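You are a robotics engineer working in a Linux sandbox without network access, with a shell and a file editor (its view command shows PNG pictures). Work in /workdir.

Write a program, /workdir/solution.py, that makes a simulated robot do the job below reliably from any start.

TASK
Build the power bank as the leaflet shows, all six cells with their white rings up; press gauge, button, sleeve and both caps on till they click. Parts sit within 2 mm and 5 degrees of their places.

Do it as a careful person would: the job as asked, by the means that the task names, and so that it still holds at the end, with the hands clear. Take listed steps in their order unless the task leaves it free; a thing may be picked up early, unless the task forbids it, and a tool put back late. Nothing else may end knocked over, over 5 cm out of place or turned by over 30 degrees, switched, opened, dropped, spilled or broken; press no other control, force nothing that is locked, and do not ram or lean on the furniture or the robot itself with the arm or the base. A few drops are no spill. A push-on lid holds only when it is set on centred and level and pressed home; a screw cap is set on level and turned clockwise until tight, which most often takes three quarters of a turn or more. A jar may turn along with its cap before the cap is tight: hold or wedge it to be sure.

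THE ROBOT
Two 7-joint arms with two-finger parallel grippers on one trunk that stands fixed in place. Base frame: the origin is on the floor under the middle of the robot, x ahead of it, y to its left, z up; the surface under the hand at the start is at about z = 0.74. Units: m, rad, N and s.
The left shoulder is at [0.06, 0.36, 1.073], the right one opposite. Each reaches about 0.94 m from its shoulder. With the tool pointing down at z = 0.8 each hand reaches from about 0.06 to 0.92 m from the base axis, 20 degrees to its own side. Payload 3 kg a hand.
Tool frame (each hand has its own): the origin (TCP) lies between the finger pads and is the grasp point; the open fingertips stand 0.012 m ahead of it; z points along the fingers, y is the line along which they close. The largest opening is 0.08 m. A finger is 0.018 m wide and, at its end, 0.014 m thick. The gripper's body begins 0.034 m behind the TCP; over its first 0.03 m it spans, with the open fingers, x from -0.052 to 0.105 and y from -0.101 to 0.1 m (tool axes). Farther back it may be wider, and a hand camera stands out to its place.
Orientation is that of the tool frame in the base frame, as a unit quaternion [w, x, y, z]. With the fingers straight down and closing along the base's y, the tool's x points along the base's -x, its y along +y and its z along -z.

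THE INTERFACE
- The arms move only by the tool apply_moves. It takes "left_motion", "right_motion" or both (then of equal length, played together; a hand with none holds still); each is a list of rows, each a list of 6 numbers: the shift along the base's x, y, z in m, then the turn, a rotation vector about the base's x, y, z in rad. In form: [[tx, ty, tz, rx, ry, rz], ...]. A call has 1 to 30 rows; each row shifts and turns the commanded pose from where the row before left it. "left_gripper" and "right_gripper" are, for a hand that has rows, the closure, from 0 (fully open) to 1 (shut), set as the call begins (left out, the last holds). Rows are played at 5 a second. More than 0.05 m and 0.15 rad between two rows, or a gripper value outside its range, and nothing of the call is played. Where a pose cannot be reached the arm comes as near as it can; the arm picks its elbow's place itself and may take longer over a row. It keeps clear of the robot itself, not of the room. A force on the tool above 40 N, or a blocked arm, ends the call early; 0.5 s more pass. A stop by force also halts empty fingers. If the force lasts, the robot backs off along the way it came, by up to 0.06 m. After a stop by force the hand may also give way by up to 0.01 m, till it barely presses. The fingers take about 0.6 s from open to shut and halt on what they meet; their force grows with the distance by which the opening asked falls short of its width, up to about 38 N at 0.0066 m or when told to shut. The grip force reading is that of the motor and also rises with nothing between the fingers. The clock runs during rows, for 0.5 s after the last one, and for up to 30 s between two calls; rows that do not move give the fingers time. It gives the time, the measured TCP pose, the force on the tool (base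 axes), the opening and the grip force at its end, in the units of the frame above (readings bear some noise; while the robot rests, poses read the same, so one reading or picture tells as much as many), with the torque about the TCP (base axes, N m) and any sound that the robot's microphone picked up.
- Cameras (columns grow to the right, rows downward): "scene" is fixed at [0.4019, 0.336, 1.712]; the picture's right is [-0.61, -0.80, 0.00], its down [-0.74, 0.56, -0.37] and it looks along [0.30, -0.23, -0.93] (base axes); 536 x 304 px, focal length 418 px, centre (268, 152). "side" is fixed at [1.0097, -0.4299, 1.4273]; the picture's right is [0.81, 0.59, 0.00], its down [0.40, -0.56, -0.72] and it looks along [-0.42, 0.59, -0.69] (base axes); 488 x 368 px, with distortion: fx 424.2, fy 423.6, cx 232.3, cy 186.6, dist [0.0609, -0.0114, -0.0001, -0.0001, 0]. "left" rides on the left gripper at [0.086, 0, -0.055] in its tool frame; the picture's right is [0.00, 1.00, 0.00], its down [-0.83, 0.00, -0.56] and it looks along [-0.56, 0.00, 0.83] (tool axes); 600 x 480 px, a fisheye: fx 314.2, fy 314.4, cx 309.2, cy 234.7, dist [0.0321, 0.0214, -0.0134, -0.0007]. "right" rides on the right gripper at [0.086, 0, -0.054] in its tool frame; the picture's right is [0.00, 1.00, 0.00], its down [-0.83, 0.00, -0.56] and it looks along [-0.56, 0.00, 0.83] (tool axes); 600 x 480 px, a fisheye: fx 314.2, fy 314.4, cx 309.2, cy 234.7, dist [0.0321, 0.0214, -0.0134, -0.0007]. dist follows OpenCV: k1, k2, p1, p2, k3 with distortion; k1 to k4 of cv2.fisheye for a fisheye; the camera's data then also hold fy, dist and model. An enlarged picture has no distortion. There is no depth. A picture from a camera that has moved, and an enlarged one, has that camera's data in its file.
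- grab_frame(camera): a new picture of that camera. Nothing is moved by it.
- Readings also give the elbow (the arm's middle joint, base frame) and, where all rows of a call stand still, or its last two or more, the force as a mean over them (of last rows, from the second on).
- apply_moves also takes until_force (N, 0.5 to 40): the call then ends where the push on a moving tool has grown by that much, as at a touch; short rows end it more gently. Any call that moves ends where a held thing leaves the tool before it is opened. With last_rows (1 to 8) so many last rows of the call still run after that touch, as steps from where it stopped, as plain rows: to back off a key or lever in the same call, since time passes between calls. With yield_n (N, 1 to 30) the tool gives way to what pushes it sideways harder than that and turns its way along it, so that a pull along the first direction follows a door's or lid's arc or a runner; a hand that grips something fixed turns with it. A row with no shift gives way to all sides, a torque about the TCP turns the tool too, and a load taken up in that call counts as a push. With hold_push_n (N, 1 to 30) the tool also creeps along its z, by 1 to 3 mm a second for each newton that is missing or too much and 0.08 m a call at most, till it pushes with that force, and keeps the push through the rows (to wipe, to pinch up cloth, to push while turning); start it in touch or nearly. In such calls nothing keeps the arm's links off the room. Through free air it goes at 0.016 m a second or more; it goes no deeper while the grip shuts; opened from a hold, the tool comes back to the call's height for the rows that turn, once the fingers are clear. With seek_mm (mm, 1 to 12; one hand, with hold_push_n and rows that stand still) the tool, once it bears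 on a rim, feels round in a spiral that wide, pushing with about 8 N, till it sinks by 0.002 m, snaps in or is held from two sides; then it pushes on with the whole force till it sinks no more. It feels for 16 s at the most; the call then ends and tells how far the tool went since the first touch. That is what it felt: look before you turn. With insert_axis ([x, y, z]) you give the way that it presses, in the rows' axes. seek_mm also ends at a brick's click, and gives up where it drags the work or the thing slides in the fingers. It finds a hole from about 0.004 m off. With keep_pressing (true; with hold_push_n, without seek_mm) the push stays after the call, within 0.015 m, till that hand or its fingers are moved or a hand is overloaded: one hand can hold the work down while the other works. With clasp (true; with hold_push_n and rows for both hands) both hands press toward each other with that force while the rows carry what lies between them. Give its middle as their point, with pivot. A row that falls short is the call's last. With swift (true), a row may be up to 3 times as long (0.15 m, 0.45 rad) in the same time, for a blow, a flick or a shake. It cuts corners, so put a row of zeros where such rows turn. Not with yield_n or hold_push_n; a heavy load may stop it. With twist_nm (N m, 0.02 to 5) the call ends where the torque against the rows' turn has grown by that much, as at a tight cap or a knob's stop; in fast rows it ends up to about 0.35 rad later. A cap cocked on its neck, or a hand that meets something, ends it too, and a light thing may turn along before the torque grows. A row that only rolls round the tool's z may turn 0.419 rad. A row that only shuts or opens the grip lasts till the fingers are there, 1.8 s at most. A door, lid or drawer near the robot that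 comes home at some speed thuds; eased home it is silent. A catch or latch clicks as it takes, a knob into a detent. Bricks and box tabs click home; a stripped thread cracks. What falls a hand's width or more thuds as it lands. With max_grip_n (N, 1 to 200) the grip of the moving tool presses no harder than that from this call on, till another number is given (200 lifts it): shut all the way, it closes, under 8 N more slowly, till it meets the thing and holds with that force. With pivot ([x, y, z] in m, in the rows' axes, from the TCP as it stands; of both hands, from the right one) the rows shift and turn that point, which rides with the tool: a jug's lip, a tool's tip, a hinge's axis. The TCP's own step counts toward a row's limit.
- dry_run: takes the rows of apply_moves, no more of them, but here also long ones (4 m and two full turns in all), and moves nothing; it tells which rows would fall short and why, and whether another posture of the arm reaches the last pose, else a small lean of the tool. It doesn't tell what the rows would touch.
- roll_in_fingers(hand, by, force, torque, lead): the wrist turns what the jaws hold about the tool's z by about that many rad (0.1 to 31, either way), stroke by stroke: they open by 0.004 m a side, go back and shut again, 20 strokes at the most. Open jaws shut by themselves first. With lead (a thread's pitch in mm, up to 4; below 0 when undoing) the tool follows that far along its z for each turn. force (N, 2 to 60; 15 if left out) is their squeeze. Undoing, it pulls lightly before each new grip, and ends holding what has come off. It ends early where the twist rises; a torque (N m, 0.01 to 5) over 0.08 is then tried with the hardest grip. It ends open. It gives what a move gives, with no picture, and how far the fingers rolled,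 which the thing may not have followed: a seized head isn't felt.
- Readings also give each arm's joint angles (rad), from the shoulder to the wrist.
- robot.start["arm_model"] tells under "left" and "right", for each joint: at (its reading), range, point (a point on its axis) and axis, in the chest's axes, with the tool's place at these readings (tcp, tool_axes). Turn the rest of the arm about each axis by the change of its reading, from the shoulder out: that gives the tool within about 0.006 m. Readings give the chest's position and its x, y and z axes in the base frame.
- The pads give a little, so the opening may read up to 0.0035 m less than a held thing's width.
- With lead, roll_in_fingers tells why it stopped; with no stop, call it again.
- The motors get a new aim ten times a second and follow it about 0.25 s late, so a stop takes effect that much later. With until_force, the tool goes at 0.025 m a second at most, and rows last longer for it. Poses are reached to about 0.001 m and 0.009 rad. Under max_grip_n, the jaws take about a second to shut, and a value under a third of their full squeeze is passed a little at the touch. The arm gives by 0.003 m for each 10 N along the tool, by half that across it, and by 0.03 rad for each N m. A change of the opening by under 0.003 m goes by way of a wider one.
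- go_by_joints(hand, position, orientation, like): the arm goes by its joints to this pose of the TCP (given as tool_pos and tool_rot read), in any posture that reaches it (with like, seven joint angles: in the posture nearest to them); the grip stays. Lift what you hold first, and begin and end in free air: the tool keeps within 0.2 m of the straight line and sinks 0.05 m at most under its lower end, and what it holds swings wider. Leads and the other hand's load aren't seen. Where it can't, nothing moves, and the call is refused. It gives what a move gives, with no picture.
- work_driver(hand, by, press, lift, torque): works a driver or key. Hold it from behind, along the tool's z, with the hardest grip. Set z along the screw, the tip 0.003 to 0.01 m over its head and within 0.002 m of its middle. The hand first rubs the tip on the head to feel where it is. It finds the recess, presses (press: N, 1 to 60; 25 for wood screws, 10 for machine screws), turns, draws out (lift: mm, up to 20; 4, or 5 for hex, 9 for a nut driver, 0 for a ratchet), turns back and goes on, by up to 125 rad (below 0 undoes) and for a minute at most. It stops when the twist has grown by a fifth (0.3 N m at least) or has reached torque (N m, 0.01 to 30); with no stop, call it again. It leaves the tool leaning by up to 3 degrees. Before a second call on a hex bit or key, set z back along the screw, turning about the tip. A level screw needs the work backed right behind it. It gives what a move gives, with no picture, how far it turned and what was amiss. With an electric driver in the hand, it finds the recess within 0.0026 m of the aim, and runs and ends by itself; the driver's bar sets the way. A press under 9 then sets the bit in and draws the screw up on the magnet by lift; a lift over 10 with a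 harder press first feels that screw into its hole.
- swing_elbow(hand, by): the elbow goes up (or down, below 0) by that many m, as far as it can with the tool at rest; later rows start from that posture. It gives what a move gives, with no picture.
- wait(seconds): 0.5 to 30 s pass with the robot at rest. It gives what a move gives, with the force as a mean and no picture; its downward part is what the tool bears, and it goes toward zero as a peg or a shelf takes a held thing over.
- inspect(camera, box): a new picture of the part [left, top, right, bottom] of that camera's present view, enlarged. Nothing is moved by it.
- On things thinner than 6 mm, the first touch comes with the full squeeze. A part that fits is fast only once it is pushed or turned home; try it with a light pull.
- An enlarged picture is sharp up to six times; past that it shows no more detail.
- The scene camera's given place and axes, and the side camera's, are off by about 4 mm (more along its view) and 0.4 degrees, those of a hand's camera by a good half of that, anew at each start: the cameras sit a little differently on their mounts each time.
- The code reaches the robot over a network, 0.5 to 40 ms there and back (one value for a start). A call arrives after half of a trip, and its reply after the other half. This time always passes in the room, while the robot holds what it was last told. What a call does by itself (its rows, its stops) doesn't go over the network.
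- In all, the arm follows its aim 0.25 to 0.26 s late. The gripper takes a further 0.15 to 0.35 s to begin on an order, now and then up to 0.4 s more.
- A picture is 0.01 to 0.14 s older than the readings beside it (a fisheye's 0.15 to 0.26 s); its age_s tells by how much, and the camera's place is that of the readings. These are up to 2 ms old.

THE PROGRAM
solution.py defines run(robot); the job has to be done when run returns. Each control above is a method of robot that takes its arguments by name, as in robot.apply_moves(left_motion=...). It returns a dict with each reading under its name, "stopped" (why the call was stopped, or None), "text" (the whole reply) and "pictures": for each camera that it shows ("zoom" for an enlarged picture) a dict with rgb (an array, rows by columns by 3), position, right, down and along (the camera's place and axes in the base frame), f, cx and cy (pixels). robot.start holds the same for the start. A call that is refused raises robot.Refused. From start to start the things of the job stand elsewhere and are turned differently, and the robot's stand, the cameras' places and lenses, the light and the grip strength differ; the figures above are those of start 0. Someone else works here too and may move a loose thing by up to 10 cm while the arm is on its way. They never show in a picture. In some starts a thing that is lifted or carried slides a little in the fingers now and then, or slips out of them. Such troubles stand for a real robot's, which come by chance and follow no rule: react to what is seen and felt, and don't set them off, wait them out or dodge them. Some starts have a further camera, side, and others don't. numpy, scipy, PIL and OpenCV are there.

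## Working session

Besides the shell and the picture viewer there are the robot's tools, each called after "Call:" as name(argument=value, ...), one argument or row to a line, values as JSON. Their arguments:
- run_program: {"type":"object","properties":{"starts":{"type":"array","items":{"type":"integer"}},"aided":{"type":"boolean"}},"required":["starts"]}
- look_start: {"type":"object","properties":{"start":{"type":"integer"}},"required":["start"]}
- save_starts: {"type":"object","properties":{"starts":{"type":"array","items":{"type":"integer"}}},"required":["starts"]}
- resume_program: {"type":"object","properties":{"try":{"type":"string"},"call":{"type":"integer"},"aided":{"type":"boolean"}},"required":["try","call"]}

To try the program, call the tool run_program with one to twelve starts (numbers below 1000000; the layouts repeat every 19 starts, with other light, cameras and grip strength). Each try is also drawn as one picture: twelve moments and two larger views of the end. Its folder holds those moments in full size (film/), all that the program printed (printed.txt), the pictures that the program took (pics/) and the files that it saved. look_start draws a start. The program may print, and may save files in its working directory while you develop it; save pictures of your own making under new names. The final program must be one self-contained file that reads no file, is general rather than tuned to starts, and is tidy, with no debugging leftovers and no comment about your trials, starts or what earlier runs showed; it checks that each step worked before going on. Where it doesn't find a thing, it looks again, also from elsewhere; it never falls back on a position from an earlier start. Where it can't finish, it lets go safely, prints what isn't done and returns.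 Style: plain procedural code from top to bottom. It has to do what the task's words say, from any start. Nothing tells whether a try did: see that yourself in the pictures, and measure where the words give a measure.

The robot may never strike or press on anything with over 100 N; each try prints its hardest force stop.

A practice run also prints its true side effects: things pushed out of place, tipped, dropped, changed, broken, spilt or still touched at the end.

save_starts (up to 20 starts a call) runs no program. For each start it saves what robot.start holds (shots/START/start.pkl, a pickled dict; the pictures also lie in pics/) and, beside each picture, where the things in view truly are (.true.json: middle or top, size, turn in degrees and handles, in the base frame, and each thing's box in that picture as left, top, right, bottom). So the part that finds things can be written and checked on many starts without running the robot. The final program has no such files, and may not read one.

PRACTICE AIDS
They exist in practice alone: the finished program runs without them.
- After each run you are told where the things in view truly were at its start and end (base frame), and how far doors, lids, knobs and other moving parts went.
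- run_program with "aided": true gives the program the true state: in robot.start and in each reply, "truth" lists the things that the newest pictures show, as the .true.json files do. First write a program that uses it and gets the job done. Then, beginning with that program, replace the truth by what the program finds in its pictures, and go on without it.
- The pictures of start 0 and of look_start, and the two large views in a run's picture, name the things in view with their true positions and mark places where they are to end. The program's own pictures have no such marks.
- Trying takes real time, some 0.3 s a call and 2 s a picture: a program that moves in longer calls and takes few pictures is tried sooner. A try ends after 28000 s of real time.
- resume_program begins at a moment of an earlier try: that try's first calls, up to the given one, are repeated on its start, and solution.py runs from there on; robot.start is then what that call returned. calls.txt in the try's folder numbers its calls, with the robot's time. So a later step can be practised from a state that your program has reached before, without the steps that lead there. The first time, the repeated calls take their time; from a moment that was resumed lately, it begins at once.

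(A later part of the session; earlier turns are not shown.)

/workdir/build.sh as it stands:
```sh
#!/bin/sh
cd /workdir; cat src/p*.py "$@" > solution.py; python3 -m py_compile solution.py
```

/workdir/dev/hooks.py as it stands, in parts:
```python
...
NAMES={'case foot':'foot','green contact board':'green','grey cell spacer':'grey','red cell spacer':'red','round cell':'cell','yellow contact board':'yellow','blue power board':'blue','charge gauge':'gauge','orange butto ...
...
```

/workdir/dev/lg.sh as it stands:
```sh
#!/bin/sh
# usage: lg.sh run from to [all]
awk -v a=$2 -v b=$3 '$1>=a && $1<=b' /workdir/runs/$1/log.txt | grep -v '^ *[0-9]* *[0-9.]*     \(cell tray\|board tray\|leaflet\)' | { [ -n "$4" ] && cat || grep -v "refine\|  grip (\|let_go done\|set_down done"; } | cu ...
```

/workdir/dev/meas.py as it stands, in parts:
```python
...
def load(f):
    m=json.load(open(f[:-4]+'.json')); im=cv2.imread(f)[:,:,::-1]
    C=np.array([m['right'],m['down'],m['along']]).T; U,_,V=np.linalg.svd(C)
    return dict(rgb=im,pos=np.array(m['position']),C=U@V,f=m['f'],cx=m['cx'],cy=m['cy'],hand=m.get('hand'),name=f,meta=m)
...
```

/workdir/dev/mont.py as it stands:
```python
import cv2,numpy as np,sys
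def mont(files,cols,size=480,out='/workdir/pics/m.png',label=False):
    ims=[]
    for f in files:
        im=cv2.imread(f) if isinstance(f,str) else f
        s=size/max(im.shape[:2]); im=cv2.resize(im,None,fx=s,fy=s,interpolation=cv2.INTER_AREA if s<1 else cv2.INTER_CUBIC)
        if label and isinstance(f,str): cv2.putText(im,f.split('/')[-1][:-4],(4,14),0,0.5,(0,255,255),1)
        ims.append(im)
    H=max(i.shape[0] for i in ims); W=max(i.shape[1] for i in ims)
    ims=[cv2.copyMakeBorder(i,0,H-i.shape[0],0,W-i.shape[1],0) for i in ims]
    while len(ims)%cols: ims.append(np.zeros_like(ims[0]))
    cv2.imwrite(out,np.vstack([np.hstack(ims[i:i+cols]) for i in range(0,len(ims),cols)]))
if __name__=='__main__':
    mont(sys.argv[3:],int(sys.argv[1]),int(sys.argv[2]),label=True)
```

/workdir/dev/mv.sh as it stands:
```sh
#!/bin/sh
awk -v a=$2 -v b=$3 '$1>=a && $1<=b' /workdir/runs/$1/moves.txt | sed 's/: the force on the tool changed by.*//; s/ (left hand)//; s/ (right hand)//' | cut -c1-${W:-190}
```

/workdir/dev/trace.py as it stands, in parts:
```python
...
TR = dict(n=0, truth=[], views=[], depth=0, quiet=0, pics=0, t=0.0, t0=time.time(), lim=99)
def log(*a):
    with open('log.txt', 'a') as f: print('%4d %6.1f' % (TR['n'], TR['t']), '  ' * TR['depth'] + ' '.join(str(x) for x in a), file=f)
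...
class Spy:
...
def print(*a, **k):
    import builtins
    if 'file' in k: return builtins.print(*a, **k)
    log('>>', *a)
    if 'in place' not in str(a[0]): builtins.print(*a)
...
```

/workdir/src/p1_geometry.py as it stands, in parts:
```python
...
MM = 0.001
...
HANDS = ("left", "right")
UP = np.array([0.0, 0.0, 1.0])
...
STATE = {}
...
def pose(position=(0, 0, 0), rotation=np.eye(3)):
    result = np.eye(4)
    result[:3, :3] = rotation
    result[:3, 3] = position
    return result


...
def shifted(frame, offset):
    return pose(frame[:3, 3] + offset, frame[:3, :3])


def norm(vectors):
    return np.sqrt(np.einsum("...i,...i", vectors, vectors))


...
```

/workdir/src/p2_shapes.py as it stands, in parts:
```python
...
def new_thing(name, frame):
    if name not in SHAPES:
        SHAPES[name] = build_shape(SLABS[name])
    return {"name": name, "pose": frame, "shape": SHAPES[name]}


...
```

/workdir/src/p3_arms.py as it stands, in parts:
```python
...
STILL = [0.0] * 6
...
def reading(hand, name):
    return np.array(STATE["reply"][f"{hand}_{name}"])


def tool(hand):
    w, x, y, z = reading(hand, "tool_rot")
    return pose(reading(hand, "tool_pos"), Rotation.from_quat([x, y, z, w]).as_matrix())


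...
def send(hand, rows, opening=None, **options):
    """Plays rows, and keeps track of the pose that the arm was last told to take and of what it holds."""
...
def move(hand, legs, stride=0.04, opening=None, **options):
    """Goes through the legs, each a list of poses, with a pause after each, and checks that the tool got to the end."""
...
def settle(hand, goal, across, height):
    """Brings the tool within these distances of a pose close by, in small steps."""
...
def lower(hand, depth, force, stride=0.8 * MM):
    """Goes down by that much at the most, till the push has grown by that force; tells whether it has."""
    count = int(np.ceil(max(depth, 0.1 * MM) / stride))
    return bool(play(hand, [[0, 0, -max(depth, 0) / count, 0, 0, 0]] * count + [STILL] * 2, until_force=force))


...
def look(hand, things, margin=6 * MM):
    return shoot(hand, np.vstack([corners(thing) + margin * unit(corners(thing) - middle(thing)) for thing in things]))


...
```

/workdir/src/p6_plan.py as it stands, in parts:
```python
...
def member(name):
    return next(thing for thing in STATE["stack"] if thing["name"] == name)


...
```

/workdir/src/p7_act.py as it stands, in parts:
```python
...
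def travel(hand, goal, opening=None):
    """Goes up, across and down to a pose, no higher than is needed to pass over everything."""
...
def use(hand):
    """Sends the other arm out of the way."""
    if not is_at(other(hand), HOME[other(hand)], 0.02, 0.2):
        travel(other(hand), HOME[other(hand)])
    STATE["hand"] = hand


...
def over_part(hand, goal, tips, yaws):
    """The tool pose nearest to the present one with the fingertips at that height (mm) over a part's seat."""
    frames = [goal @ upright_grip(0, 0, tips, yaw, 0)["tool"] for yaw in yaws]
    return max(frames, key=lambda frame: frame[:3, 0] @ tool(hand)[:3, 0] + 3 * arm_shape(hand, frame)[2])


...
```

```bash
cd /workdir && echo "--- 1"; dev/lg.sh 020_start1 1073 1103 ; dev/mv.sh 020_start1 1074 1126; echo; dev/lg.sh 020_start1 361 384 all; dev/mv.sh 020_start1 362 384
```

```text
--- 1
1073 2000.2   SITS_RIGHT button (644.50 -57.26 824.37) yaw -0.35 tilt 0.03 err [ 0.5 -0.3  0.7] yaw 4.7 T0  True 1.2s
1073 2000.2 INSERT button (644.50 -57.26 824.37) yaw -0.35 tilt 0.03 err [ 0.5 -0.3  0.7] yaw 4.7 T0   2.7s
1073 2000.2 >> The button is in place.
1073 2000.2 ==== STEP 14 sleeve real 4117
1073 2000.2 PLAN sleeve : sleeve right stage cost 3.0 from (915.59 -76.34 739.99) yaw 102.63 tilt 0.00 to (713.25 63.75 745.01) yaw 90.00 tilt 0.00 w 52 m 0.006 tool (890.84 -81.88 823.01) y
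1077 2016.1 EXAMINE sleeve (916.36 -75.57 740.02) yaw 102.50 tilt 0.04 err [2.3 0.4 0. ] yaw -0.5 T0 flat  0.3s
1077 2016.1 PLAN sleeve : sleeve right stage cost 2.8 from (916.36 -75.57 740.02) yaw 102.50 tilt 0.04 to (713.25 63.75 745.01) yaw 90.00 tilt 0.00 w 52 m 0.006 tool (891.55 -81.07 823.02) y
1084 2027.6 TAKE sleeve (914.48 -75.60 752.24) yaw 102.31 tilt 0.26 err [1.6 0.3 0.2] yaw -0.7 T0   0.3s
1090 2039.5 PLAN sleeve : sleeve left seat cost 0.0 from (714.00 64.05 745.01) yaw 90.00 tilt 0.00 to (621.38 -56.78 749.28) yaw 89.67 tilt 0.05 w 52 m 0.006 tool (714.00 64.05 823.01) yaw 0
1095 2054.6 EXAMINE sleeve (714.29 64.28 745.01) yaw 90.50 tilt 0.00 err [ 0.3 -0.7  0. ] yaw 0.5 T0 flat  0.6s
1095 2054.6 PLAN sleeve : sleeve left seat cost -0.2 from (714.29 64.28 745.01) yaw 90.50 tilt 0.00 to (621.38 -56.78 749.28) yaw 89.67 tilt 0.05 w 52 m 0.006 tool (714.29 64.28 823.01) yaw 
1102 2066.5 TAKE sleeve (714.84 64.71 757.10) yaw 90.46 tilt 0.23 err [0.9 0.6 0.1] yaw 0.5 T0   0.4s
1103 2069.0     ## heard: thud
1103 2069.0     TROUBLE in aim the sleeve is not between the fingers
1103 2069.0   AIM sleeve (687.99 -4.73 848.00) yaw 90.34 tilt 0.37 err [-85.9   2.  106. ] yaw -88.7 T90   0.1s
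1103 2069.0   TROUBLE in insert the sleeve is not between the fingers
1103 2069.0 INSERT sleeve (687.99 -4.73 848.00) yaw 90.34 tilt 0.37 err [-85.9   2.  106. ] yaw -88.7 T90   0.1s
1103 2069.0 >> Trouble with the sleeve: the sleeve is not between the fingers.
1074 2008.9 l move<travel<use 26 (402.30 448.50 1018.90) yaw 0.00 tilt 0.23 F [-0.3 -0.3  0.1] gap 16.5/0 
1075 2014.9 r move<travel<go_over<examine 27 (872.40 -83.10 925.10) yaw 12.84 tilt 33.69 F [-0.2  0.3  0.4] gap 64.0/0 
1076 2016.1 r move<travel<go_over<examine 3 (872.30 -85.60 928.80) yaw 12.84 tilt 33.69 F [-0.2  0.5  0. ] gap 64.0/0 
1078 2020.1 r move<travel<take 8 (891.60 -81.80 842.70) yaw 12.36 tilt 33.69 F [ 0.6 -1.1  0.3] gap 64.0/0 
1080 2022.5 r move<take 8 (890.50 -82.00 825.90) yaw 12.36 tilt 33.69 F [0.6 0.  0.1] gap 64.0/0 
1081 2023.4 r settle<take 2 (891.20 -81.00 824.60) yaw 12.36 tilt 33.69 F [ 0.5 -0.2  0.1] gap 64.0/0 
1082 2024.4 r settle<take 2 (891.10 -81.10 823.60) yaw 12.36 tilt 33.69 F [ 1.  -0.7  0.6] gap 64.0/0 
1083 2026.1 r take 5 (891.10 -81.20 823.90) yaw 12.24 tilt 33.94 F [-0.3  0.7  0.8] gap 52.0/26 
1084 2027.6 r move<take 5 (890.30 -81.20 835.40) yaw 12.24 tilt 33.83 F [-0.3  0.4 -1.2] gap 52.0/26 
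1085 2031.9 r move<travel<set_down 18 (688.20 61.50 847.50) yaw 0.24 tilt 33.94 F [-0.2  0.7 -0.9] gap 52.0/26 
1087 2034.4 r move<set_down 9 (688.90 63.10 832.10) yaw -0.36 tilt 34.09 F [ 0.  -0.4 -1.4] gap 52.0/26 
1088 2036.2 r lower<set_down 11 (690.20 63.90 829.10) yaw -0.36 tilt 34.08 F [-0.1 -0.1  0.2] gap 52.0/26 stopped in row 7
1089 2038.2 r let_go<set_down 5 (690.20 63.90 829.10) yaw -0.36 tilt 34.08 F [-0.4 -0.3 -0.6] gap 64.2/0 
1090 2039.5 r move<let_go<set_down 4 (689.90 63.80 846.50) yaw -0.36 tilt 34.08 F [0.4 0.  0.4] gap 64.2/0 
1091 2046.0 r move<travel<use 29 (400.80 -448.50 1019.00) yaw 0.11 tilt 0.26 F [-0.4 -0.2  0. ] gap 64.2/0 
1092 2051.5 l move<travel<go_over<examine 24 (755.50 62.20 935.40) yaw 0.11 tilt 0.23 F [-0.5 -1.   0.1] gap 63.8/0 
1094 2054.6 l move<travel<examine 12 (710.00 41.90 908.20) yaw 74.79 tilt 0.11 F [ 0.5 -0.1 -0.7] gap 63.8/0 
1096 2058.5 l move<travel<take 14 (715.40 64.90 846.80) yaw 0.46 tilt 0.16 F [0.2 0.3 0.2] gap 63.8/0 
1098 2061.2 l move<take 9 (714.30 65.00 825.30) yaw 0.46 tilt 0.47 F [ 0.3 -0.2  0.9] gap 63.8/0 
1099 2062.1 l settle<take 2 (713.90 64.90 824.30) yaw 0.46 tilt 0.58 F [0.  0.3 0.6] gap 63.8/0 
1100 2063.0 l settle<take 2 (714.00 65.10 823.10) yaw 0.46 tilt 0.11 F [ 0.2  0.6 -0.4] gap 63.8/0 
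1101 2065.0 l take 5 (714.00 65.20 823.10) yaw 0.46 tilt 0.23 F [0.6 0.4 0.3] gap 52.0/26 
1102 2066.5 l move<take 5 (714.70 64.40 834.70) yaw 0.46 tilt 0.23 F [ 0.3 -0.3 -0.5] gap 52.0/26 
1103 2069.0 l move<travel<go_over<aim 13 (688.00 -5.20 925.60) yaw 0.34 tilt 0.36 F [-0.2 -0.8 -0.2] gap 0.0/21 heard: thud | stopped in row 10: the held thing left the tool; the commanded p
1104 2070.8 l move<go_home<clear_hands 6 (688.10 -4.90 966.00) yaw 0.34 tilt 0.34 F [ 0.8  0.2 -0.3] gap 0.0/21 
1105 2076.2 l move<travel<go_home<clear_hands 24 (401.00 450.20 1019.10) yaw 0.34 tilt 0.16 F [0.  0.1 0.3] gap 0.0/20 
1106 2079.7 r move<photograph_table<survey 15 (800.60 -138.00 998.30) yaw -80.02 tilt 0.26 F [ 0.2  0.5 -0.1] gap 64.2/0 
1109 2083.1 r move<photograph_table<survey 13 (711.60 -150.20 999.30) yaw 0.23 tilt 0.36 F [ 0.4 -0.8  0.3] gap 64.2/0 
1112 2085.9 r move<photograph_table<survey 11 (802.20 -169.60 999.90) yaw 71.45 tilt 0.23 F [-0.1 -0.1  0.4] gap 64.2/0 
1115 2089.7 r move<photograph_table<survey 15 (401.40 -450.10 1020.20) yaw 0.23 tilt 0.16 F [-0.4  0.1  0. ] gap 64.2/0 
1116 2093.5 l move<photograph_table<survey 16 (797.90 103.50 1001.90) yaw -80.02 tilt 0.26 F [-0.2 -0.2  0.7] gap 0.0/20 
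1119 2095.9 l move<photograph_table<survey 9 (798.50 343.80 1003.20) yaw -80.02 tilt 0.11 F [0.3 0.7 0.1] gap 0.0/20 
1122 2098.9 l move<photograph_table<survey 9 (795.50 577.20 1002.50) yaw -80.18 tilt 0.16 F [ 0.1 -0.3  0.6] gap 0.0/21 left hand out of reach, approached as far as the arm can: row 7 (row 7
1123 2099.6 l move<photograph_table<survey 3 (794.80 579.00 1002.40) yaw -80.18 tilt 0.16 F [0.2 0.2 0. ] gap 0.0/20 left hand out of reach, approached as far as the arm can: row 1 (row 1: j
1124 2100.3 l move<photograph_table<survey 3 (794.90 578.60 1001.50) yaw -80.18 tilt 0.16 F [-0.6  0.3 -0.9] gap 0.0/20 left hand out of reach, approached as far as the arm can: row 1 (row 1
1125 2102.2 l move<go_home<clear_hands 7 (796.00 575.30 1014.40) yaw -80.67 tilt 0.00 F [-0.3  0.1 -0.3] gap 0.0/20 left hand out of reach, approached as far as the arm can: row 3 (row 3: jo
1126 2103.0 l move<go_home<clear_hands 5 (795.00 575.80 1019.40) yaw -80.67 tilt 0.58 F [ 0.1  0.  -0.3] gap 0.0/21 left hand out of reach, approached as far as the arm can: row 1 (row 1: jo

 361  632.1     refine foot+green+grey+cell+cell+cell [359, 361]  s=0.50 n=1773 (621.78 -56.35 745.33) yaw 89.65 tilt 0.10
 361  632.1     refine cell [359, 361] STEADY s=0.49 n=332 (600.80 -46.44 752.05) yaw 134.61 tilt 0.14
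 361  632.1     refine cell [359, 361] ASKEW s=0.51 n=332 (600.79 -46.39 752.31) yaw 134.63 tilt 0.14
 361  632.1   SITS_RIGHT cell (600.80 -46.44 752.05) yaw 134.61 tilt 0.14 err [-0.2 -0.5  0.5] yaw -54.4 T0 flat True 0.9s
 361  632.1 INSERT cell (600.80 -46.44 752.05) yaw 134.61 tilt 0.14 err [-0.2 -0.5  0.5] yaw -54.4 T0 flat  2.1s
 361  632.1 >> The cell is in place.
 361  632.1 ==== STEP 8 cell real 1374
 361  632.1 PLAN cell : cell left stage cost 2.4 from (933.72 455.77 741.50) yaw 10.02 tilt 0.17 to (696.75 41.25 745.00) yaw -30.00 tilt 0.00 w 18 m 0.006 tool (931.73 456.39 799.40) yaw -2
 363  640.4   refine cell [363] NEAR s=0.91 n=178 (935.05 454.32 740.31) yaw 8.77 tilt 0.16
 363  640.4   refine cell [363] LEVEL s=0.88 n=178 (935.28 454.19 740.00) yaw 10.47 tilt 0.02
 363  640.4 EXAMINE cell (935.28 454.19 740.00) yaw 10.47 tilt 0.02 err [ 1.3 -0.8  0.5] yaw -87.5 T0 flat  0.3s
 363  640.4 PLAN cell : cell left stage cost 4.0 from (935.28 454.19 740.00) yaw 10.47 tilt 0.02 to (696.75 41.25 745.00) yaw -90.00 tilt 0.00 w 18 m 0.006 tool (932.54 455.14 796.95) yaw 16
 366  649.3   refine cell [363, 366] NEAR s=0.65 n=276 (934.43 454.49 741.18) yaw 10.48 tilt 0.65
 366  649.3   refine cell [363, 366] LEVEL s=0.57 n=276 (935.27 454.19 740.00) yaw 10.51 tilt 0.02
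 366  649.3   refine cell [366] STEADY s=0.74 n=98 (934.48 454.73 741.13) yaw 10.47 tilt 0.66
 383  672.1 TAKE cell (934.97 453.73 753.22) yaw -19.26 tilt 0.68 err [-0.4 -0.3  0.7] yaw 62.7 T0   0.3s
 384  675.8   TROUBLE in set_down the cell is not between the fingers
 384  675.8 set_down done 
 384  675.8 >> Trouble with the cell: the cell is not between the fingers.
 362  640.4 l move<travel<go_over<examine 27 (906.30 463.80 900.80) yaw -19.99 tilt 33.79 F [ 0.5 -0.2  0. ] gap 30.2/0 
 364  648.5 l move<travel<take 30 (933.30 454.60 826.40) yaw 160.39 tilt 56.39 F [0.1 0.  0. ] gap 30.2/0 
 365  649.3 l move<travel<take 1 (933.30 454.70 826.70) yaw 160.26 tilt 56.38 F [-0.7 -0.6  0.6] gap 30.2/0 
 367  652.1 l move<take 10 (931.50 455.10 800.90) yaw 160.88 tilt 56.96 F [0.7 0.3 1.1] gap 30.2/0 
 368  653.2 l settle<take 2 (930.40 456.30 800.30) yaw 161.01 tilt 56.95 F [-0.7  0.5 -0.7] gap 30.2/0 
 369  653.9 l settle<take 2 (930.40 456.30 800.30) yaw 161.01 tilt 56.95 F [-0.6  0.9  0.6] gap 30.2/0 left hand out of reach, approached as far as the arm can: row 1 (row 1: joint 2, 7 at i
 370  655.0 l settle<take 2 (930.10 455.40 799.20) yaw 160.39 tilt 56.47 F [-0.4 -1.   0.3] gap 30.2/0 
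 371  656.1 l settle<take 2 (930.40 455.10 798.50) yaw 160.63 tilt 56.79 F [0.3 0.  0. ] gap 30.2/0 
 372  657.0 l settle<take 2 (930.40 455.10 798.40) yaw 160.63 tilt 56.79 F [-0.7 -0.4  0.6] gap 30.2/0 
 373  658.0 l settle<take 2 (930.40 455.10 798.40) yaw 160.63 tilt 56.79 F [0.8 0.3 0.9] gap 30.2/0 
 374  659.0 l settle<take 2 (930.30 455.50 799.40) yaw 161.03 tilt 56.73 F [ 1.   0.1 -0.5] gap 30.2/0 
 375  660.0 l settle<take 2 (930.30 455.50 799.40) yaw 161.03 tilt 56.73 F [-1.2  0.4 -0.9] gap 30.2/0 
 376  661.0 l settle<take 2 (929.40 455.70 798.40) yaw 160.63 tilt 56.79 F [ 0.1 -0.9  0.3] gap 30.2/0 
 377  662.1 l settle<take 2 (929.40 455.60 798.40) yaw 160.63 tilt 56.79 F [ 0.  -1.   0.6] gap 30.2/0 
 378  662.9 l settle<take 2 (929.40 455.60 798.40) yaw 160.63 tilt 56.79 F [0.  0.3 0.8] gap 30.2/0 left hand out of reach, approached as far as the arm can: row 1 (row 1: joint 2, 7 at its 
 379  664.5 l settle<take 2 (929.30 455.60 799.10) yaw 161.03 tilt 56.73 F [-0.1  0.   0.1] gap 30.2/0 
 380  666.2 l settle<take 2 (929.30 455.60 799.10) yaw 161.03 tilt 56.73 F [ 0.5  0.6 -0.2] gap 30.2/0 
 381  667.9 l settle<take 2 (930.30 455.20 799.40) yaw 161.03 tilt 56.73 F [-0.2 -0.1  0. ] gap 30.2/0 
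 382  669.9 l take 5 (930.30 455.30 798.30) yaw 160.63 tilt 56.79 F [0. 0. 0.] gap 17.0/26 
 383  672.1 l move<take 5 (931.00 454.90 810.40) yaw 160.63 tilt 56.79 F [-0.1  0.2 -0.2] gap 17.0/26 
 384  675.8 l move<travel<set_down 30 (730.30 351.00 830.60) yaw -125.01 tilt 49.00 F [-0.6 -0.1  0.3] gap 0.0/18 stopped in row 15: the held thing left the tool; the commanded pose is now t
```

```bash
cd /workdir && ls runs/020_start17/v | sed -n '/^056/p;/^058/p;/^065/p' | grep jpg; python3 dev/mont.py 3 520 runs/020_start17/v/0568*.jpg runs/020_start17/v/0581*.jpg runs/020_start17/v/0653*.jpg; ls runs/020_start17/ runs/020_start17/film; python3 - <<'E'
import pickle,numpy as np
for n in ('0568','0581'):
    import glob
    f=glob.glob('/workdir/runs/020_start17/v/%s*.pkl'%n)[0]
    d=pickle.load(open(f,'rb'))
    for t in d['truth']: print(n,t['name'],np.round(np.array(t['centre'])*1e3),t['yaw'],t['tilt'])
E
```

```text
0566_sits_right_cell.jpg
0568_sits_right_cell.jpg
0580_aim_cell.jpg
0581_aim_cell.jpg
0584_examine_cell.jpg
0652_aim_cell.jpg
0653_aim_cell.jpg
0657_examine_cell.jpg
runs/020_start17/:
calls.txt
film
film.png
log.txt
moves.txt
pics
printed.txt
solution.py
state105.pkl
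state164.pkl
state221.pkl
state282.pkl
state335.pkl
state356.pkl
state403.pkl
state447.pkl
state470.pkl
state492.pkl
state50.pkl
state513.pkl
state541.pkl
state568.pkl
state639.pkl
state711.pkl
state778.pkl
state847.pkl
state915.pkl
survey105.pkl
survey164.pkl
survey221.pkl
survey282.pkl
survey335.pkl
survey639.pkl
survey711.pkl
survey778.pkl
survey847.pkl
survey915.pkl
v

runs/020_start17/film:
00_0s.png
01_40s.png
02_99s.png
03_147s.png
04_246s.png
05_352s.png
06_534s.png
07_674s.png
08_925s.png
09_1270s.png
10_1436s.png
11_1649s.png
0568 case foot [705.  15. 750.] -180.0 0
0568 green contact board [705.  15. 750.] 0.0 0
0568 grey cell spacer [704.  15. 756.] -180.0 0
0568 red cell spacer [596. 576. 751.] -87.0 8
0568 round cell [715.  -6. 784.] -75.0 0
0568 round cell [715.  36. 784.] 128.0 0
0568 round cell [694.  15. 784.] -10.0 0
0568 round cell [694.  -6. 784.] 147.0 0
0568 round cell [715.  15. 784.] -109.0 0
0568 round cell [772. 304. 772.] 2.0 0
0568 yellow contact board [635. 145. 755.] -90.0 0
0568 blue power board [648. 120. 761.] 147.0 2
0568 charge gauge [813. 292. 745.] 128.0 0
0568 orange button [669. 236. 745.] 127.0 0
0568 case sleeve [ 593. -102.  780.] 139.0 0
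0568 top cap [ 778. -104.  744.] -90.0 0
0581 case foot [705.  15. 750.] -180.0 0
0581 green contact board [704.  15. 750.] 0.0 0
0581 grey cell spacer [715.  15. 779.] 0.0 117
0581 red cell spacer [596. 576. 751.] -87.0 8
0581 round cell [742.  -6. 761.] -93.0 103
0581 round cell [742.  36. 761.] 81.0 103
0581 round cell [790.  15. 765.] -153.0 112
0581 round cell [813. -67. 749.] 90.0 90
0581 round cell [741.  15. 761.] -89.0 104
0581 round cell [744. -23. 849.] -33.0 0
0581 yellow contact board [635. 145. 755.] -90.0 0
0581 blue power board [648. 120. 761.] 147.0 2
0581 charge gauge [813. 292. 745.] 128.0 0
0581 orange button [669. 236. 745.] 127.0 0
0581 case sleeve [ 593. -102.  780.] 139.0 0
0581 top cap [ 778. -107.  744.] -90.0 0
```

View /workdir/pics/m.png

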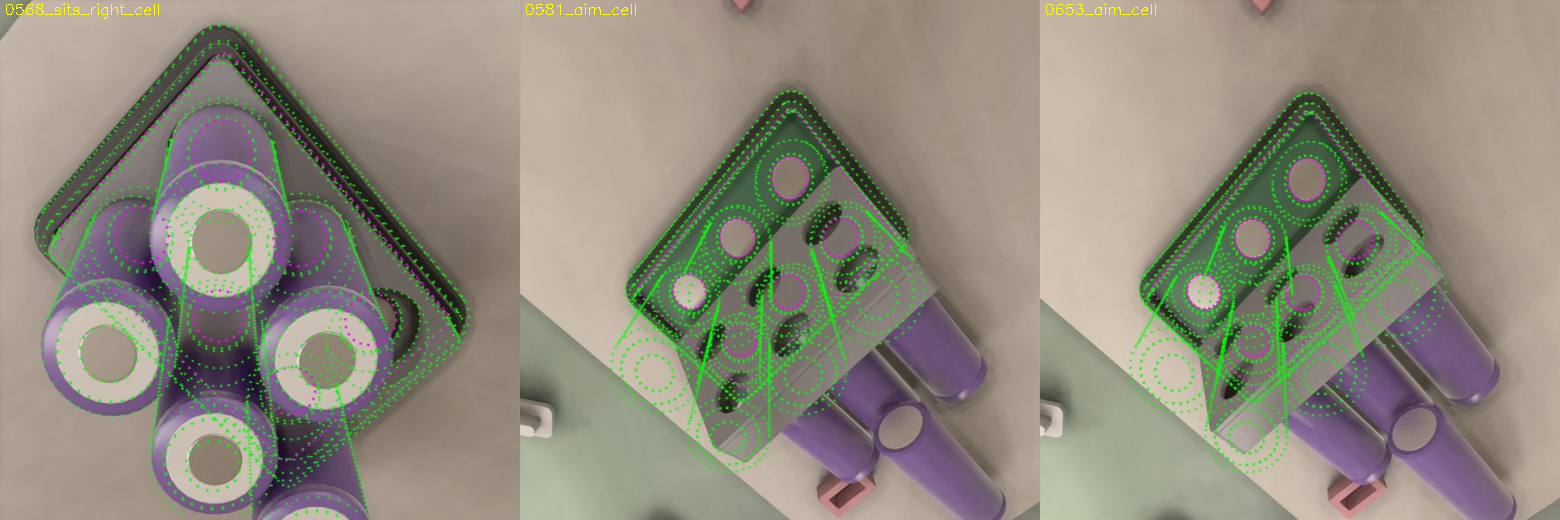

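```bash
cd /workdir && cat > dev/moved.py <<'E'
import pickle,glob,sys,numpy as np,re
for run in sys.argv[1:]:
    last={}; print('==',run)
    moves={int(l.split()[0]):l for l in open('runs/%s/moves.txt'%run)}
    for f in sorted(glob.glob('runs/%s/v/*.pkl'%run)):
        d=pickle.load(open(f,'rb')); n=int(f.split('/')[-1][:4]); tag=f.split('/')[-1][5:-4]
        now={}
        for t in d['truth']: now.setdefault(t['name'],[]).append((np.array(t['centre'])*1e3,t['tilt']))
        for name,ps in now.items():
            key={'case foot':'foot','green contact board':'green','grey cell spacer':'grey','red cell spacer':'red','round cell':'cell','yellow contact board':'yellow','blue power board':'blue','charge gauge':'gauge','orange button':'button','case sleeve':'sleeve','top cap':'topcap'}.get(name,name)
            if name in last and len(ps)==len(last[name][1]):
                for p,tl in ps:
                    q=min(last[name][1],key=lambda q:np.linalg.norm(q[0]-p))
                    if np.linalg.norm(q[0]-p)>4 and not (tag.endswith(key) and not tag.startswith('examine')) and not (last[name][2].endswith(key) and not last[name][2].startswith('examine')):
                        print('  ',last[name][0],last[name][2],'->',n,tag,':',key,np.round(q[0]),'->',np.round(p),tl)
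            last[name]=(n,ps,tag)
E
python3 dev/moved.py 020_start{18,3,8,1,9,11,17,5} 2>&1 | cut -c1-150 | awk '/==/{c=0} c++<14'
```

```text
== 020_start18
   63 examine_foot -> 70 examine_foot : foot [755. 136. 765.] -> [753. 137. 745.] 0
   444 examine_button -> 451 examine_button : button [618. -95. 772.] -> [617. -96. 750.] 0
   488 examine_sleeve -> 495 examine_sleeve : sleeve [ 652. -109.  806.] -> [ 652. -110.  785.] 0
   540 examine_topcap -> 548 examine_topcap : topcap [705. -35. 767.] -> [704. -33. 749.] 0
== 020_start3
   154 examine_foot -> 161 examine_foot : foot [706. -15. 770.] -> [706. -15. 750.] 0
   309 examine_cell -> 317 examine_cell : cell [598. -44. 798.] -> [599. -46. 777.] 0
   351 examine_cell -> 358 examine_cell : cell [599. -45. 797.] -> [598. -46. 777.] 0
   373 examine_cell -> 381 examine_cell : cell [597.   3. 800.] -> [598.   2. 777.] 0
   436 examine_yellow -> 443 examine_yellow : sleeve [609. 182. 800.] -> [609. 182. 780.] 0
   467 take_blue -> 473 aim_blue : cell [728. -68. 762.] -> [764. -61. 754.] 90
== 020_start8
   60 examine_foot -> 67 examine_foot : foot [706.  11. 771.] -> [711.  11. 750.] 0
   113 examine_grey -> 120 examine_grey : cell [ 612. -105.  798.] -> [ 611. -104.  777.] 0
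   129 examine_grey -> 136 examine_grey : grey [779. 149. 766.] -> [781. 148. 746.] 0
== 020_start1
   164 examine_foot -> 171 examine_foot : foot [623. -52. 769.] -> [624. -53. 750.] 0
   182 examine_green -> 189 examine_green : cell [708.  57. 798.] -> [708.  59. 777.] 0
   313 examine_cell -> 322 examine_cell : cell [695.  41. 798.] -> [696.  41. 777.] 0
   441 examine_cell -> 448 examine_cell : cell [716.  26. 774.] -> [717.  30. 754.] 90
   459 examine_cell -> 466 examine_cell : cell [718.  27. 773.] -> [718.  30. 754.] 90
   475 examine_cell -> 482 examine_cell : cell [718.  26. 773.] -> [718.  25. 754.] 90
   492 examine_cell -> 499 examine_cell : cell [719.  26. 772.] -> [717.  21. 754.] 90
   509 examine_cell -> 516 examine_cell : cell [718.  27. 774.] -> [717.  26. 754.] 90
   525 examine_cell -> 532 examine_cell : cell [718.  25. 774.] -> [717.  25. 754.] 90
   542 examine_cell -> 549 examine_cell : cell [717.  27. 774.] -> [717.  26. 754.] 90
   558 examine_cell -> 606 examine_cell : cell [718.  26. 774.] -> [717.  26. 754.] 90
   618 examine_cell -> 625 examine_cell : cell [716.  28. 774.] -> [716.  28. 754.] 90
   634 examine_cell -> 641 examine_cell : cell [716.  28. 773.] -> [716.  28. 754.] 90
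== 020_start9
   58 examine_foot -> 66 examine_foot : foot [786. 168. 765.] -> [787. 167. 745.] 0
   284 examine_red -> 291 examine_red : red [631. 182. 768.] -> [631. 182. 748.] 0
== 020_start11
   64 examine_foot -> 72 examine_foot : foot [607. 116. 766.] -> [605. 115. 745.] 0
   84 examine_green -> 91 examine_green : cell [ 604. -108.  797.] -> [ 606. -108.  777.] 0
== 020_start17
   348 examine_foot -> 356 examine_foot : foot [706.  14. 770.] -> [705.  15. 750.] 0
   372 take_green -> 380 take_green : cell [593.  98. 797.] -> [593. 100. 777.] 0
   414 examine_grey -> 421 examine_grey : grey [728. 104. 773.] -> [726. 105. 751.] 0
   572 take_cell -> 580 aim_cell : grey [704.  15. 756.] -> [715.  15. 779.] 117
   584 examine_cell -> 642 examine_cell : cell [594. 106. 797.] -> [595. 108. 777.] 0
   657 examine_cell -> 714 examine_cell : cell [595. 108. 797.] -> [594. 110. 777.] 0
   728 examine_cell -> 781 examine_cell : cell [592. 110. 798.] -> [598. 108. 777.] 0
   793 examine_cell -> 850 examine_cell : cell [599.  73. 797.] -> [596.  72. 777.] 0
   865 examine_cell -> 917 examine_cell : cell [594. 108. 797.] -> [596. 108. 777.] 0
== 020_start5
   53 examine_foot -> 60 examine_foot : cell [617. -97. 797.] -> [615. -96. 777.] 0
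   68 examine_foot -> 75 examine_foot : foot [634. 147. 765.] -> [634. 146. 745.] 0
   87 examine_green -> 94 examine_green : cell [698.   0. 798.] -> [698.   1. 777.] 0
   104 examine_green -> 112 examine_green : green [700. -90. 766.] -> [698. -89. 746.] 0
   305 examine_red -> 311 examine_red : red [616. -96. 774.] -> [617. -96. 753.] 0
   343 examine_yellow -> 350 examine_yellow : blue [618. -96. 772.] -> [617. -97. 751.] 0
   417 examine_gauge -> 424 examine_gauge : gauge [617. -96. 770.] -> [617. -96. 750.] 0
```

```bash
cd /workdir && for s in 3 8 5 18; do echo "=== $s"; grep -n "STEP 1[56]" runs/020_start$s/log.txt | head -3; n=$(grep "STEP 15" runs/020_start$s/log.txt | tail -1 | awk '{print $1}'); awk -v a=$n '$1>=a' runs/020_start$s/moves.txt | grep "feel_in\|let_go\|press_home\|heard" | sed 's/: the force on the tool changed by.*//; s/ (left hand)//; s/ (right hand)//; s/<insert//' | head -22 | cut -c1-170; done; sed -n '/^1122 /p' runs/020_start1/moves.txt; grep "^1122" runs/020_start1/calls.txt | cut -c1-300
```

```text
=== 3
589: 553  995.7 ==== STEP 15 top cap real 2388
619: 579 1038.0 ==== STEP 16 dust cap real 2624
 569 1019.5 l feel_in 3 (707.40 -16.60 853.00) yaw 32.74 tilt 0.34 F [ 0.5 -1.  -0.2] gap 51.9/22 
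 570 1022.6 l lower<feel_in 20 (708.10 -16.50 846.20) yaw 32.74 tilt 0.47 F [ 0.6 -0.7  0.9] gap 51.9/22 stopped in row 13
 571 1025.3 l lower<feel_in 14 (708.50 -16.80 844.30) yaw 32.63 tilt 0.51 F [-0.4 -0.3  0. ] gap 51.9/22 heard: pop | stopped in row 11
 572 1026.4 l feel_in 3 (708.00 -16.40 852.70) yaw 32.63 tilt 0.92 F [-0.9 -1.   1. ] gap 51.9/22 
 573 1029.6 l lower<feel_in 20 (708.70 -16.00 844.80) yaw 32.63 tilt 0.92 F [ 0.1 -0.3  0.6] gap 51.9/22 stopped in row 13
 574 1032.3 l lower<feel_in 12 (708.30 -16.80 843.20) yaw 32.63 tilt 0.47 F [ 0.2 -0.1  1.3] gap 51.9/22 heard: snap | stopped in row 11
 575 1034.2 l let_go 5 (708.50 -16.70 842.40) yaw 32.63 tilt 0.47 F [ 0.3 -0.3 -0.5] gap 58.1/0 
 576 1035.5 l move<let_go 4 (709.00 -17.50 857.10) yaw 32.63 tilt 0.47 F [ 0.9  1.  -0.2] gap 58.1/0 
 594 1077.2 l let_go<set_down 5 (603.70 112.60 764.80) yaw -28.68 tilt 34.02 F [-0.8  0.3 -0.2] gap 24.3/0 
 595 1078.5 l move<let_go<set_down 4 (603.10 112.20 779.50) yaw -28.68 tilt 34.02 F [ 0.7  1.  -0.1] gap 24.3/0 
 613 1111.8 l feel_in 3 (688.80 -31.60 857.10) yaw 34.44 tilt 0.36 F [-0.4 -0.6  0.1] gap 11.2/22 
 614 1114.3 l lower<feel_in 15 (689.50 -31.30 852.50) yaw 34.44 tilt 0.36 F [-0.6  0.8  0.5] gap 11.2/22 stopped in row 10
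 615 1117.0 l lower<feel_in 11 (689.30 -31.40 850.80) yaw 34.44 tilt 0.11 F [-0.1  0.9  0.3] gap 11.2/22 heard: pop | stopped in row 11
 616 1119.6 l lower<feel_in 11 (690.80 -32.60 850.70) yaw 34.44 tilt 0.16 F [-1.4  1.4  0.8] gap 11.2/22 heard: snap | stopped in row 11
 617 1121.6 l let_go 5 (690.80 -32.60 850.30) yaw 34.44 tilt 0.16 F [-0.1 -0.7  0.5] gap 18.2/0 
 618 1122.9 l move<let_go 4 (691.80 -33.10 866.00) yaw 34.44 tilt 0.32 F [-0.7  0.3  0.8] gap 18.2/0 
=== 8
466: 461  764.7 ==== STEP 15 top cap real 1791
498: 489  812.8 ==== STEP 16 dust cap real 1957
 480  796.2 r feel_in 3 (711.50 8.90 853.40) yaw 147.23 tilt 0.57 F [ 0.6 -0.5 -0.2] gap 51.6/41 
 481  799.5 r lower<feel_in 19 (711.80 8.50 846.70) yaw 147.23 tilt 0.57 F [-0.3  0.2 -0.2] gap 51.6/40 stopped in row 14
 482  802.5 r lower<feel_in 13 (711.80 9.10 844.60) yaw 147.23 tilt 0.41 F [-0.2 -0.2  2.6] gap 51.6/41 heard: pop | stopped in row 13
 483  803.6 r feel_in 3 (712.20 8.20 852.80) yaw 147.23 tilt 0.47 F [-0.6 -0.3 -0.8] gap 51.6/41 
 484  807.1 r lower<feel_in 19 (712.40 8.70 843.60) yaw 147.23 tilt 0.47 F [ 1.4 -0.8  1.4] gap 51.6/41 heard: snap | stopped in row 15
 485  809.1 r let_go 5 (711.60 9.50 843.60) yaw 147.23 tilt 0.47 F [-0.6  0.3  0. ] gap 58.6/0 
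 486  810.4 r move<let_go 4 (711.20 8.70 855.90) yaw 147.23 tilt 0.47 F [ 0.1 -0.5  0.6] gap 58.6/0 
 508  850.1 l feel_in 3 (694.00 22.30 857.00) yaw -34.48 tilt 4.07 F [-0.2  0.4 -0.1] gap 11.2/41 
 509  852.3 l lower<feel_in 16 (693.10 21.60 852.30) yaw -34.58 tilt 4.07 F [-0.6  0.6  0.2] gap 11.2/42 stopped in row 8
 510  855.2 l lower<feel_in 12 (693.90 21.30 849.30) yaw -34.58 tilt 3.98 F [-3.   1.8  7.8] gap 11.2/42 
 511  857.8 l lower<feel_in 10 (694.30 21.00 848.90) yaw -34.58 tilt 4.43 F [-6.2  3.4 20. ] gap 11.2/41 heard: pop
 512  860.8 l let_go 5 (694.80 20.90 849.50) yaw -34.58 tilt 4.43 F [-0.2  0.3 -0.6] gap 18.5/3 heard: snap
 513  862.2 l move<let_go 4 (693.50 19.50 852.90) yaw -34.58 tilt 3.96 F [-0.6  0.   0.1] gap 18.7/3 
 514  863.5 l move<let_go 4 (693.90 22.40 866.10) yaw -34.58 tilt 4.43 F [0.1 0.8 0. ] gap 18.7/3 
=== 5
530: 497  881.8 ==== STEP 15 top cap real 2013
559: 522  926.5 ==== STEP 16 dust cap real 2157
 513  910.0 r feel_in 3 (633.60 146.40 848.10) yaw -0.34 tilt 0.26 F [ 0.3 -1.5 -0.4] gap 51.7/34 
 514  913.6 r lower<feel_in 21 (633.30 147.70 838.90) yaw -0.34 tilt 0.26 F [-0.8  0.6  0.8] gap 51.7/34 stopped in row 15
 515  916.3 r lower<feel_in 11 (633.90 147.40 837.60) yaw -0.46 tilt 0.23 F [ 0.3 -0.4  1.2] gap 51.7/34 stopped in row 11
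 516  919.3 r lower<feel_in 12 (634.90 148.20 836.50) yaw -0.34 tilt 0.32 F [-3.3 -2.4 12.7] gap 51.7/34 
 517  921.6 r let_go 5 (634.80 148.20 835.80) yaw -0.34 tilt 0.23 F [-0.3  0.1 -0.3] gap 58.8/0 heard: snap
 518  923.0 r move<let_go 4 (633.50 147.70 844.00) yaw -0.34 tilt 0.23 F [-0.6  1.   0.7] gap 58.8/0 
 519  924.1 r move<let_go 3 (635.00 147.90 850.20) yaw -0.34 tilt 0.23 F [-0.2  0.4 -0.6] gap 58.8/0 
 540  959.1 r feel_in 3 (611.10 149.10 852.60) yaw 0.92 tilt 0.41 F [ 0.3  0.2 -0.1] gap 11.1/34 
 541  961.8 r lower<feel_in 16 (611.50 149.60 848.20) yaw 0.80 tilt 0.41 F [ 0.2  0.2 -0.7] gap 11.1/34 stopped in row 11
 542  964.7 r lower<feel_in 12 (611.80 149.10 844.20) yaw 0.80 tilt 0.58 F [2.3 0.2 5.7] gap 11.1/34 
 543  967.2 r lower<feel_in 10 (611.70 149.40 843.30) yaw 0.80 tilt 0.57 F [ 0.  -1.5 15.2] gap 11.1/34 heard: snap, pop
 544  969.8 r let_go 5 (612.00 149.30 843.80) yaw 0.69 tilt 0.57 F [-0.3  0.2  0.3] gap 18.2/0 heard: snap
 545  971.1 r move<let_go 4 (610.80 148.90 849.50) yaw 1.15 tilt 0.51 F [ 1.   1.  -0.9] gap 18.2/0 
 546  972.3 r move<let_go 3 (612.50 149.70 859.90) yaw 0.57 tilt 0.57 F [-0.9 -0.1  0.7] gap 18.2/0 
=== 18
475: 522  822.7 ==== STEP 15 top cap real 1786
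502: 546  872.6 ==== STEP 15 top cap real 1875
531: 574  922.4 ==== STEP 16 dust cap real 2036
 562  898.9 l feel_in 3 (752.90 135.10 848.80) yaw 61.18 tilt 0.11 F [-1.5  0.7  0.8] gap 72.1/36 
 563  902.2 l lower<feel_in 21 (753.50 133.60 841.50) yaw 61.18 tilt 0.11 F [-0.7  0.2  1.7] gap 72.1/36 stopped in row 14
 564  904.9 l lower<feel_in 14 (753.60 133.30 841.30) yaw 61.18 tilt 0.26 F [ 0.8 -0.5  2.4] gap 72.1/36 stopped in row 11
 565  906.1 l feel_in 3 (752.80 135.80 847.00) yaw 61.18 tilt 0.26 F [-0.5  0.3 -0.4] gap 72.1/36 
 566  909.7 l lower<feel_in 19 (752.30 135.90 837.80) yaw 61.08 tilt 0.32 F [-0.2  1.   0.4] gap 72.1/36 stopped in row 16
 567  911.8 l lower<feel_in 10 (752.80 135.40 837.80) yaw 61.18 tilt 0.32 F [ 0.  -0.8  1. ] gap 72.1/36 stopped in row 8
 568  914.7 l lower<feel_in 12 (753.40 134.70 836.40) yaw 61.18 tilt 0.32 F [-1.4  1.7 11. ] gap 72.1/36 
 569  917.5 l let_go 5 (753.10 134.90 836.70) yaw 61.18 tilt 0.26 F [-0.2  0.1  1.1] gap 79.0/0 heard: snap
 570  918.8 l move<let_go 4 (752.00 136.00 843.50) yaw 61.18 tilt 0.26 F [ 0.   0.6 -0.1] gap 79.0/0 
 571  919.9 l move<let_go 3 (753.50 135.10 849.70) yaw 61.18 tilt 0.26 F [ 0.4 -0.1 -0.9] gap 79.0/0 
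 590  963.1 l let_go<set_down 5 (617.20 -96.10 760.40) yaw -119.31 tilt 20.41 F [-0.2 -0.3  0.6] gap 31.1/0 
 591  964.4 l move<let_go<set_down 4 (615.60 -94.80 778.90) yaw -119.31 tilt 20.41 F [0.  0.2 0.3] gap 31.1/0 
 609 1004.7 l let_go<set_down 5 (609.50 -88.60 759.90) yaw -29.32 tilt 0.90 F [ 0.8 -0.4  0.1] gap 24.1/0 
 610 1006.0 l move<let_go<set_down 4 (609.40 -88.60 778.20) yaw -29.32 tilt 0.90 F [-0.4  0.   0.3] gap 24.1/0 
 627 1043.7 l let_go<set_down 5 (609.10 -90.60 759.60) yaw -29.69 tilt 4.79 F [-0.6 -0.5 -0.4] gap 23.7/0 
 628 1045.0 l move<let_go<set_down 4 (608.20 -90.40 779.10) yaw -29.69 tilt 4.79 F [-0.5 -0.2 -0.5] gap 23.7/0 
 648 1085.3 l let_go<set_down 5 (610.40 -89.70 760.10) yaw -29.91 tilt 0.72 F [ 1.1  0.3 -0.2] gap 23.7/0 
 649 1086.6 l move<let_go<set_down 4 (611.10 -90.00 778.70) yaw -29.91 tilt 0.72 F [ 0.5  0.5 -0.4] gap 23.7/0 
 668 1125.8 l let_go<set_down 5 (608.90 -88.70 759.70) yaw -28.96 tilt 0.83 F [-0.4 -0.4  0.8] gap 24.0/0 
 669 1127.1 l move<let_go<set_down 4 (608.40 -88.50 778.30) yaw -28.96 tilt 0.83 F [0.6 0.1 0.1] gap 24.0/0 
 685 1163.4 l let_go<set_down 5 (609.20 -89.60 761.60) yaw -28.49 tilt 1.34 F [-0.2  0.  -0.9] gap 23.7/0 
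 686 1164.7 l move<let_go<set_down 4 (608.80 -90.30 780.20) yaw -28.49 tilt 1.34 F [ 0.9 -0.3  0.2] gap 23.7/0 
1122 2098.9 l move<photograph_table<survey 9 (795.50 577.20 1002.50) yaw -80.18 tilt 0.16 F [ 0.1 -0.3  0.6] gap 0.0/21 left hand out of reach, approached as far as the arm can: row 7 (row 7: joint 1 at its end (1 is at the shoulder); short by 0.006 m and 0.0 rad)
1122 2098.9 s apply_moves
```

```bash
cd /workdir && cat > dev/x2.py <<'E'
def where(tag):
    r = STATE['robot'].grab_frame(camera='scene')
    log(tag, ' '.join('%s %s' % (NAMES.get(t['name'], t['name'])[:6], np.round(np.array(t['centre']) * 1e3).astype(int)) for t in r['truth'] if t['name'] in ('case foot', 'blue power board', 'charge gauge', 'orange button', 'case sleeve', 'top cap')))
def pull(hand, name, tips, width, rise):
    th = member(name); fr = over_part(hand, th['pose'], tips, (90, 270))
    travel(hand, shifted(fr, 0.015 * UP), width + 8 * MM); move(hand, [[shifted(fr, MM * UP)]], 4 * MM, until_force=4); settle(hand, fr, .5 * MM, .35 * MM)
    send(hand, [STILL] * 5, opening=0); where('gripped ' + name)
    lower_rows = [[0, 0, rise / 6, 0, 0, 0]] * 6 + [STILL] * 3
    send(hand, lower_rows); where('lifted ' + name); look(hand, [th], 0.03)
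    lower(hand, rise + MM, 2.5); send(hand, [STILL] * 5, opening=width + 8 * MM); move(hand, [[shifted(fr, 0.03 * UP)]]); where('put ' + name)
def poke(hand, name, x, y, z, forces):
    fr = over_part(hand, member(name)['pose'] @ pose([x * MM, y * MM, 0]), z, (90, 270))
    travel(hand, shifted(fr, 0.012 * UP), 0.0); lower(hand, 0.016, 3, 1.5 * MM); z0 = tool(hand)[2, 3]
    for f in forces:
        send(hand, [STILL] * 12, hold_push_n=f); log('poke', name, x, y, f, reading(hand, 'contact_force'))
    move(hand, [[shifted(fr, 0.02 * UP)]], 0.005); where('poked')
def run(robot):
    os.makedirs('v', exist_ok=True); robot = Spy(robot)
    S, no = pickle.load(open('/workdir/runs/020_start3/state553.pkl', 'rb')); STATE.update(S, robot=robot, reply=robot.start); TR['n'] = 571
    for t in STATE['things'] + STATE['stack']: t['shape'] = new_thing(t['name'], None)['shape']
    STATE['things'] = [t for t in STATE['things'] if t['name'] != 'top cap']
    for h in HANDS: STATE['aim'][h] = tool(h)
    move('left', [[shifted(tool('left'), 0.05 * UP)]], 0.01); use('right'); where('start')
    for f in (lambda: pull('right', 'sleeve', 66, 52.3 * MM, 8 * MM), lambda: pull('right', 'button', 7.4, 10 * MM, 4 * MM), lambda: pull('right', 'gauge', 8.3, 26 * MM, 4 * MM),
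              lambda: poke('right', 'sleeve', 32, 0, 80, (5, 9, 13, 18, 25)), lambda: poke('right', 'blue', 0, 23, 12.7, (5, 9, 13, 18, 25)), lambda: poke('right', 'gauge', 0, 0, 10, (5, 13, 25)),
              lambda: pull('right', 'sleeve', 66, 52.3 * MM, 8 * MM)):
        try: f()
        except Exception: log(traceback.format_exc())
    log('END real %.0f' % (time.time() - TR['t0']))
E
echo "TR['lim']=99" > dev/opt.py; ./build.sh dev/hooks.py dev/trace.py dev/opt.py dev/x2.py
```

```text
(no output)
```

Call:
resume_program(
  try="020_start3",
  call=571,
  aided=true,
)

```text
start 3: the program crashed; ended at 1032 s after 3 calls; force stops 0; side effects: none; picture: runs/021_start3/film.png
truly, at the start (base frame, m): case foot middle [0.797, 0.149, 0.745], turned -100.0 degrees; green contact board middle [0.785, 0.255, 0.755], turned -90.0 degrees; grey cell spacer middle [0.762, 0.465, 0.749], turned -174.0 degrees; red cell spacer middle [0.585, 0.481, 0.751], turned -146.0 degrees; round cell middle [0.684, 0.154, 0.772], turned -135.0 degrees; round cell middle [0.557, 0.239, 0.772], turned 45.0 degrees; round cell middle [0.883, 0.452, 0.772], turned -125.0 degrees; round cell middle [0.606, 0.198, 0.772], turned -43.0 degrees; round cell middle [0.553, 0.34, 0.772], turned -92.0 degrees; round cell middle [0.707, 0.495, 0.772], turned -25.0 degrees; yellow contact board middle [0.635, 0.045, 0.755], turned -90.0 degrees; blue power board middle [0.788, -0.124, 0.76], turned 125.0 degrees; charge gauge middle [0.724, -0.155, 0.748], turned 47.0 degrees; orange button middle [0.55, -0.044, 0.745], turned 123.0 degrees; case sleeve middle [0.612, 0.128, 0.78], turned 176.0 degrees; top cap middle [0.62, -0.111, 0.749], turned 125.0 degrees
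truly, at the end (base frame, m): case foot middle [0.707, -0.024, 0.75], turned 122.0 degrees; green contact board middle [0.702, -0.027, 0.753], turned -57.0 degrees; grey cell spacer middle [0.761, -0.08, 0.759], turned -51.0 degrees; red cell spacer middle [0.693, -0.006, 0.764], turned -57.0 degrees; round cell middle [0.736, -0.015, 0.764], turned -71.0 degrees; round cell middle [0.713, 0.206, 0.749], turned 93.0 degrees; round cell middle [0.74, -0.048, 0.754], turned -51.0 degrees; round cell middle [0.603, -0.077, 0.754], turned -65.0 degrees; round cell middle [0.555, 0.328, 0.772], turned -62.0 degrees; round cell middle [0.721, -0.093, 0.754], turned 45.0 degrees; yellow contact board middle [0.635, 0.031, 0.759], turned -81.0 degrees; blue power board middle [0.699, 0.07, 0.751], turned 93.0 degrees; charge gauge middle [0.787, -0.022, 0.75], turned -1.0 degrees; orange button middle [0.835, 0.071, 0.75], turned 29.0 degrees; case sleeve middle [0.681, 0.016, 0.792], turned -60.0 degrees; top cap middle [0.621, -0.113, 0.749], turned 123.0 degrees
Traceback (most recent call last):
  File "solution.py", line 1994, in run
    move('left', [[shifted(tool('left'), 0.05 * UP)]], 0.01); use('right'); where('start')
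                                                                            ~~~~~^^^^^^^^^
  File "solution.py", line 1973, in where
    r = STATE['robot'].grab_frame(camera='scene')
  File "solution.py", line 1859, in f
    h = k.get('hand') or ('left' if 'left_motion' in k else 'right'); w, x, y, z = r[h + '_tool_rot']
                                                                                   ~^^^^^^^^^^^^^^^^^
KeyError: 'right_tool_rot'
```

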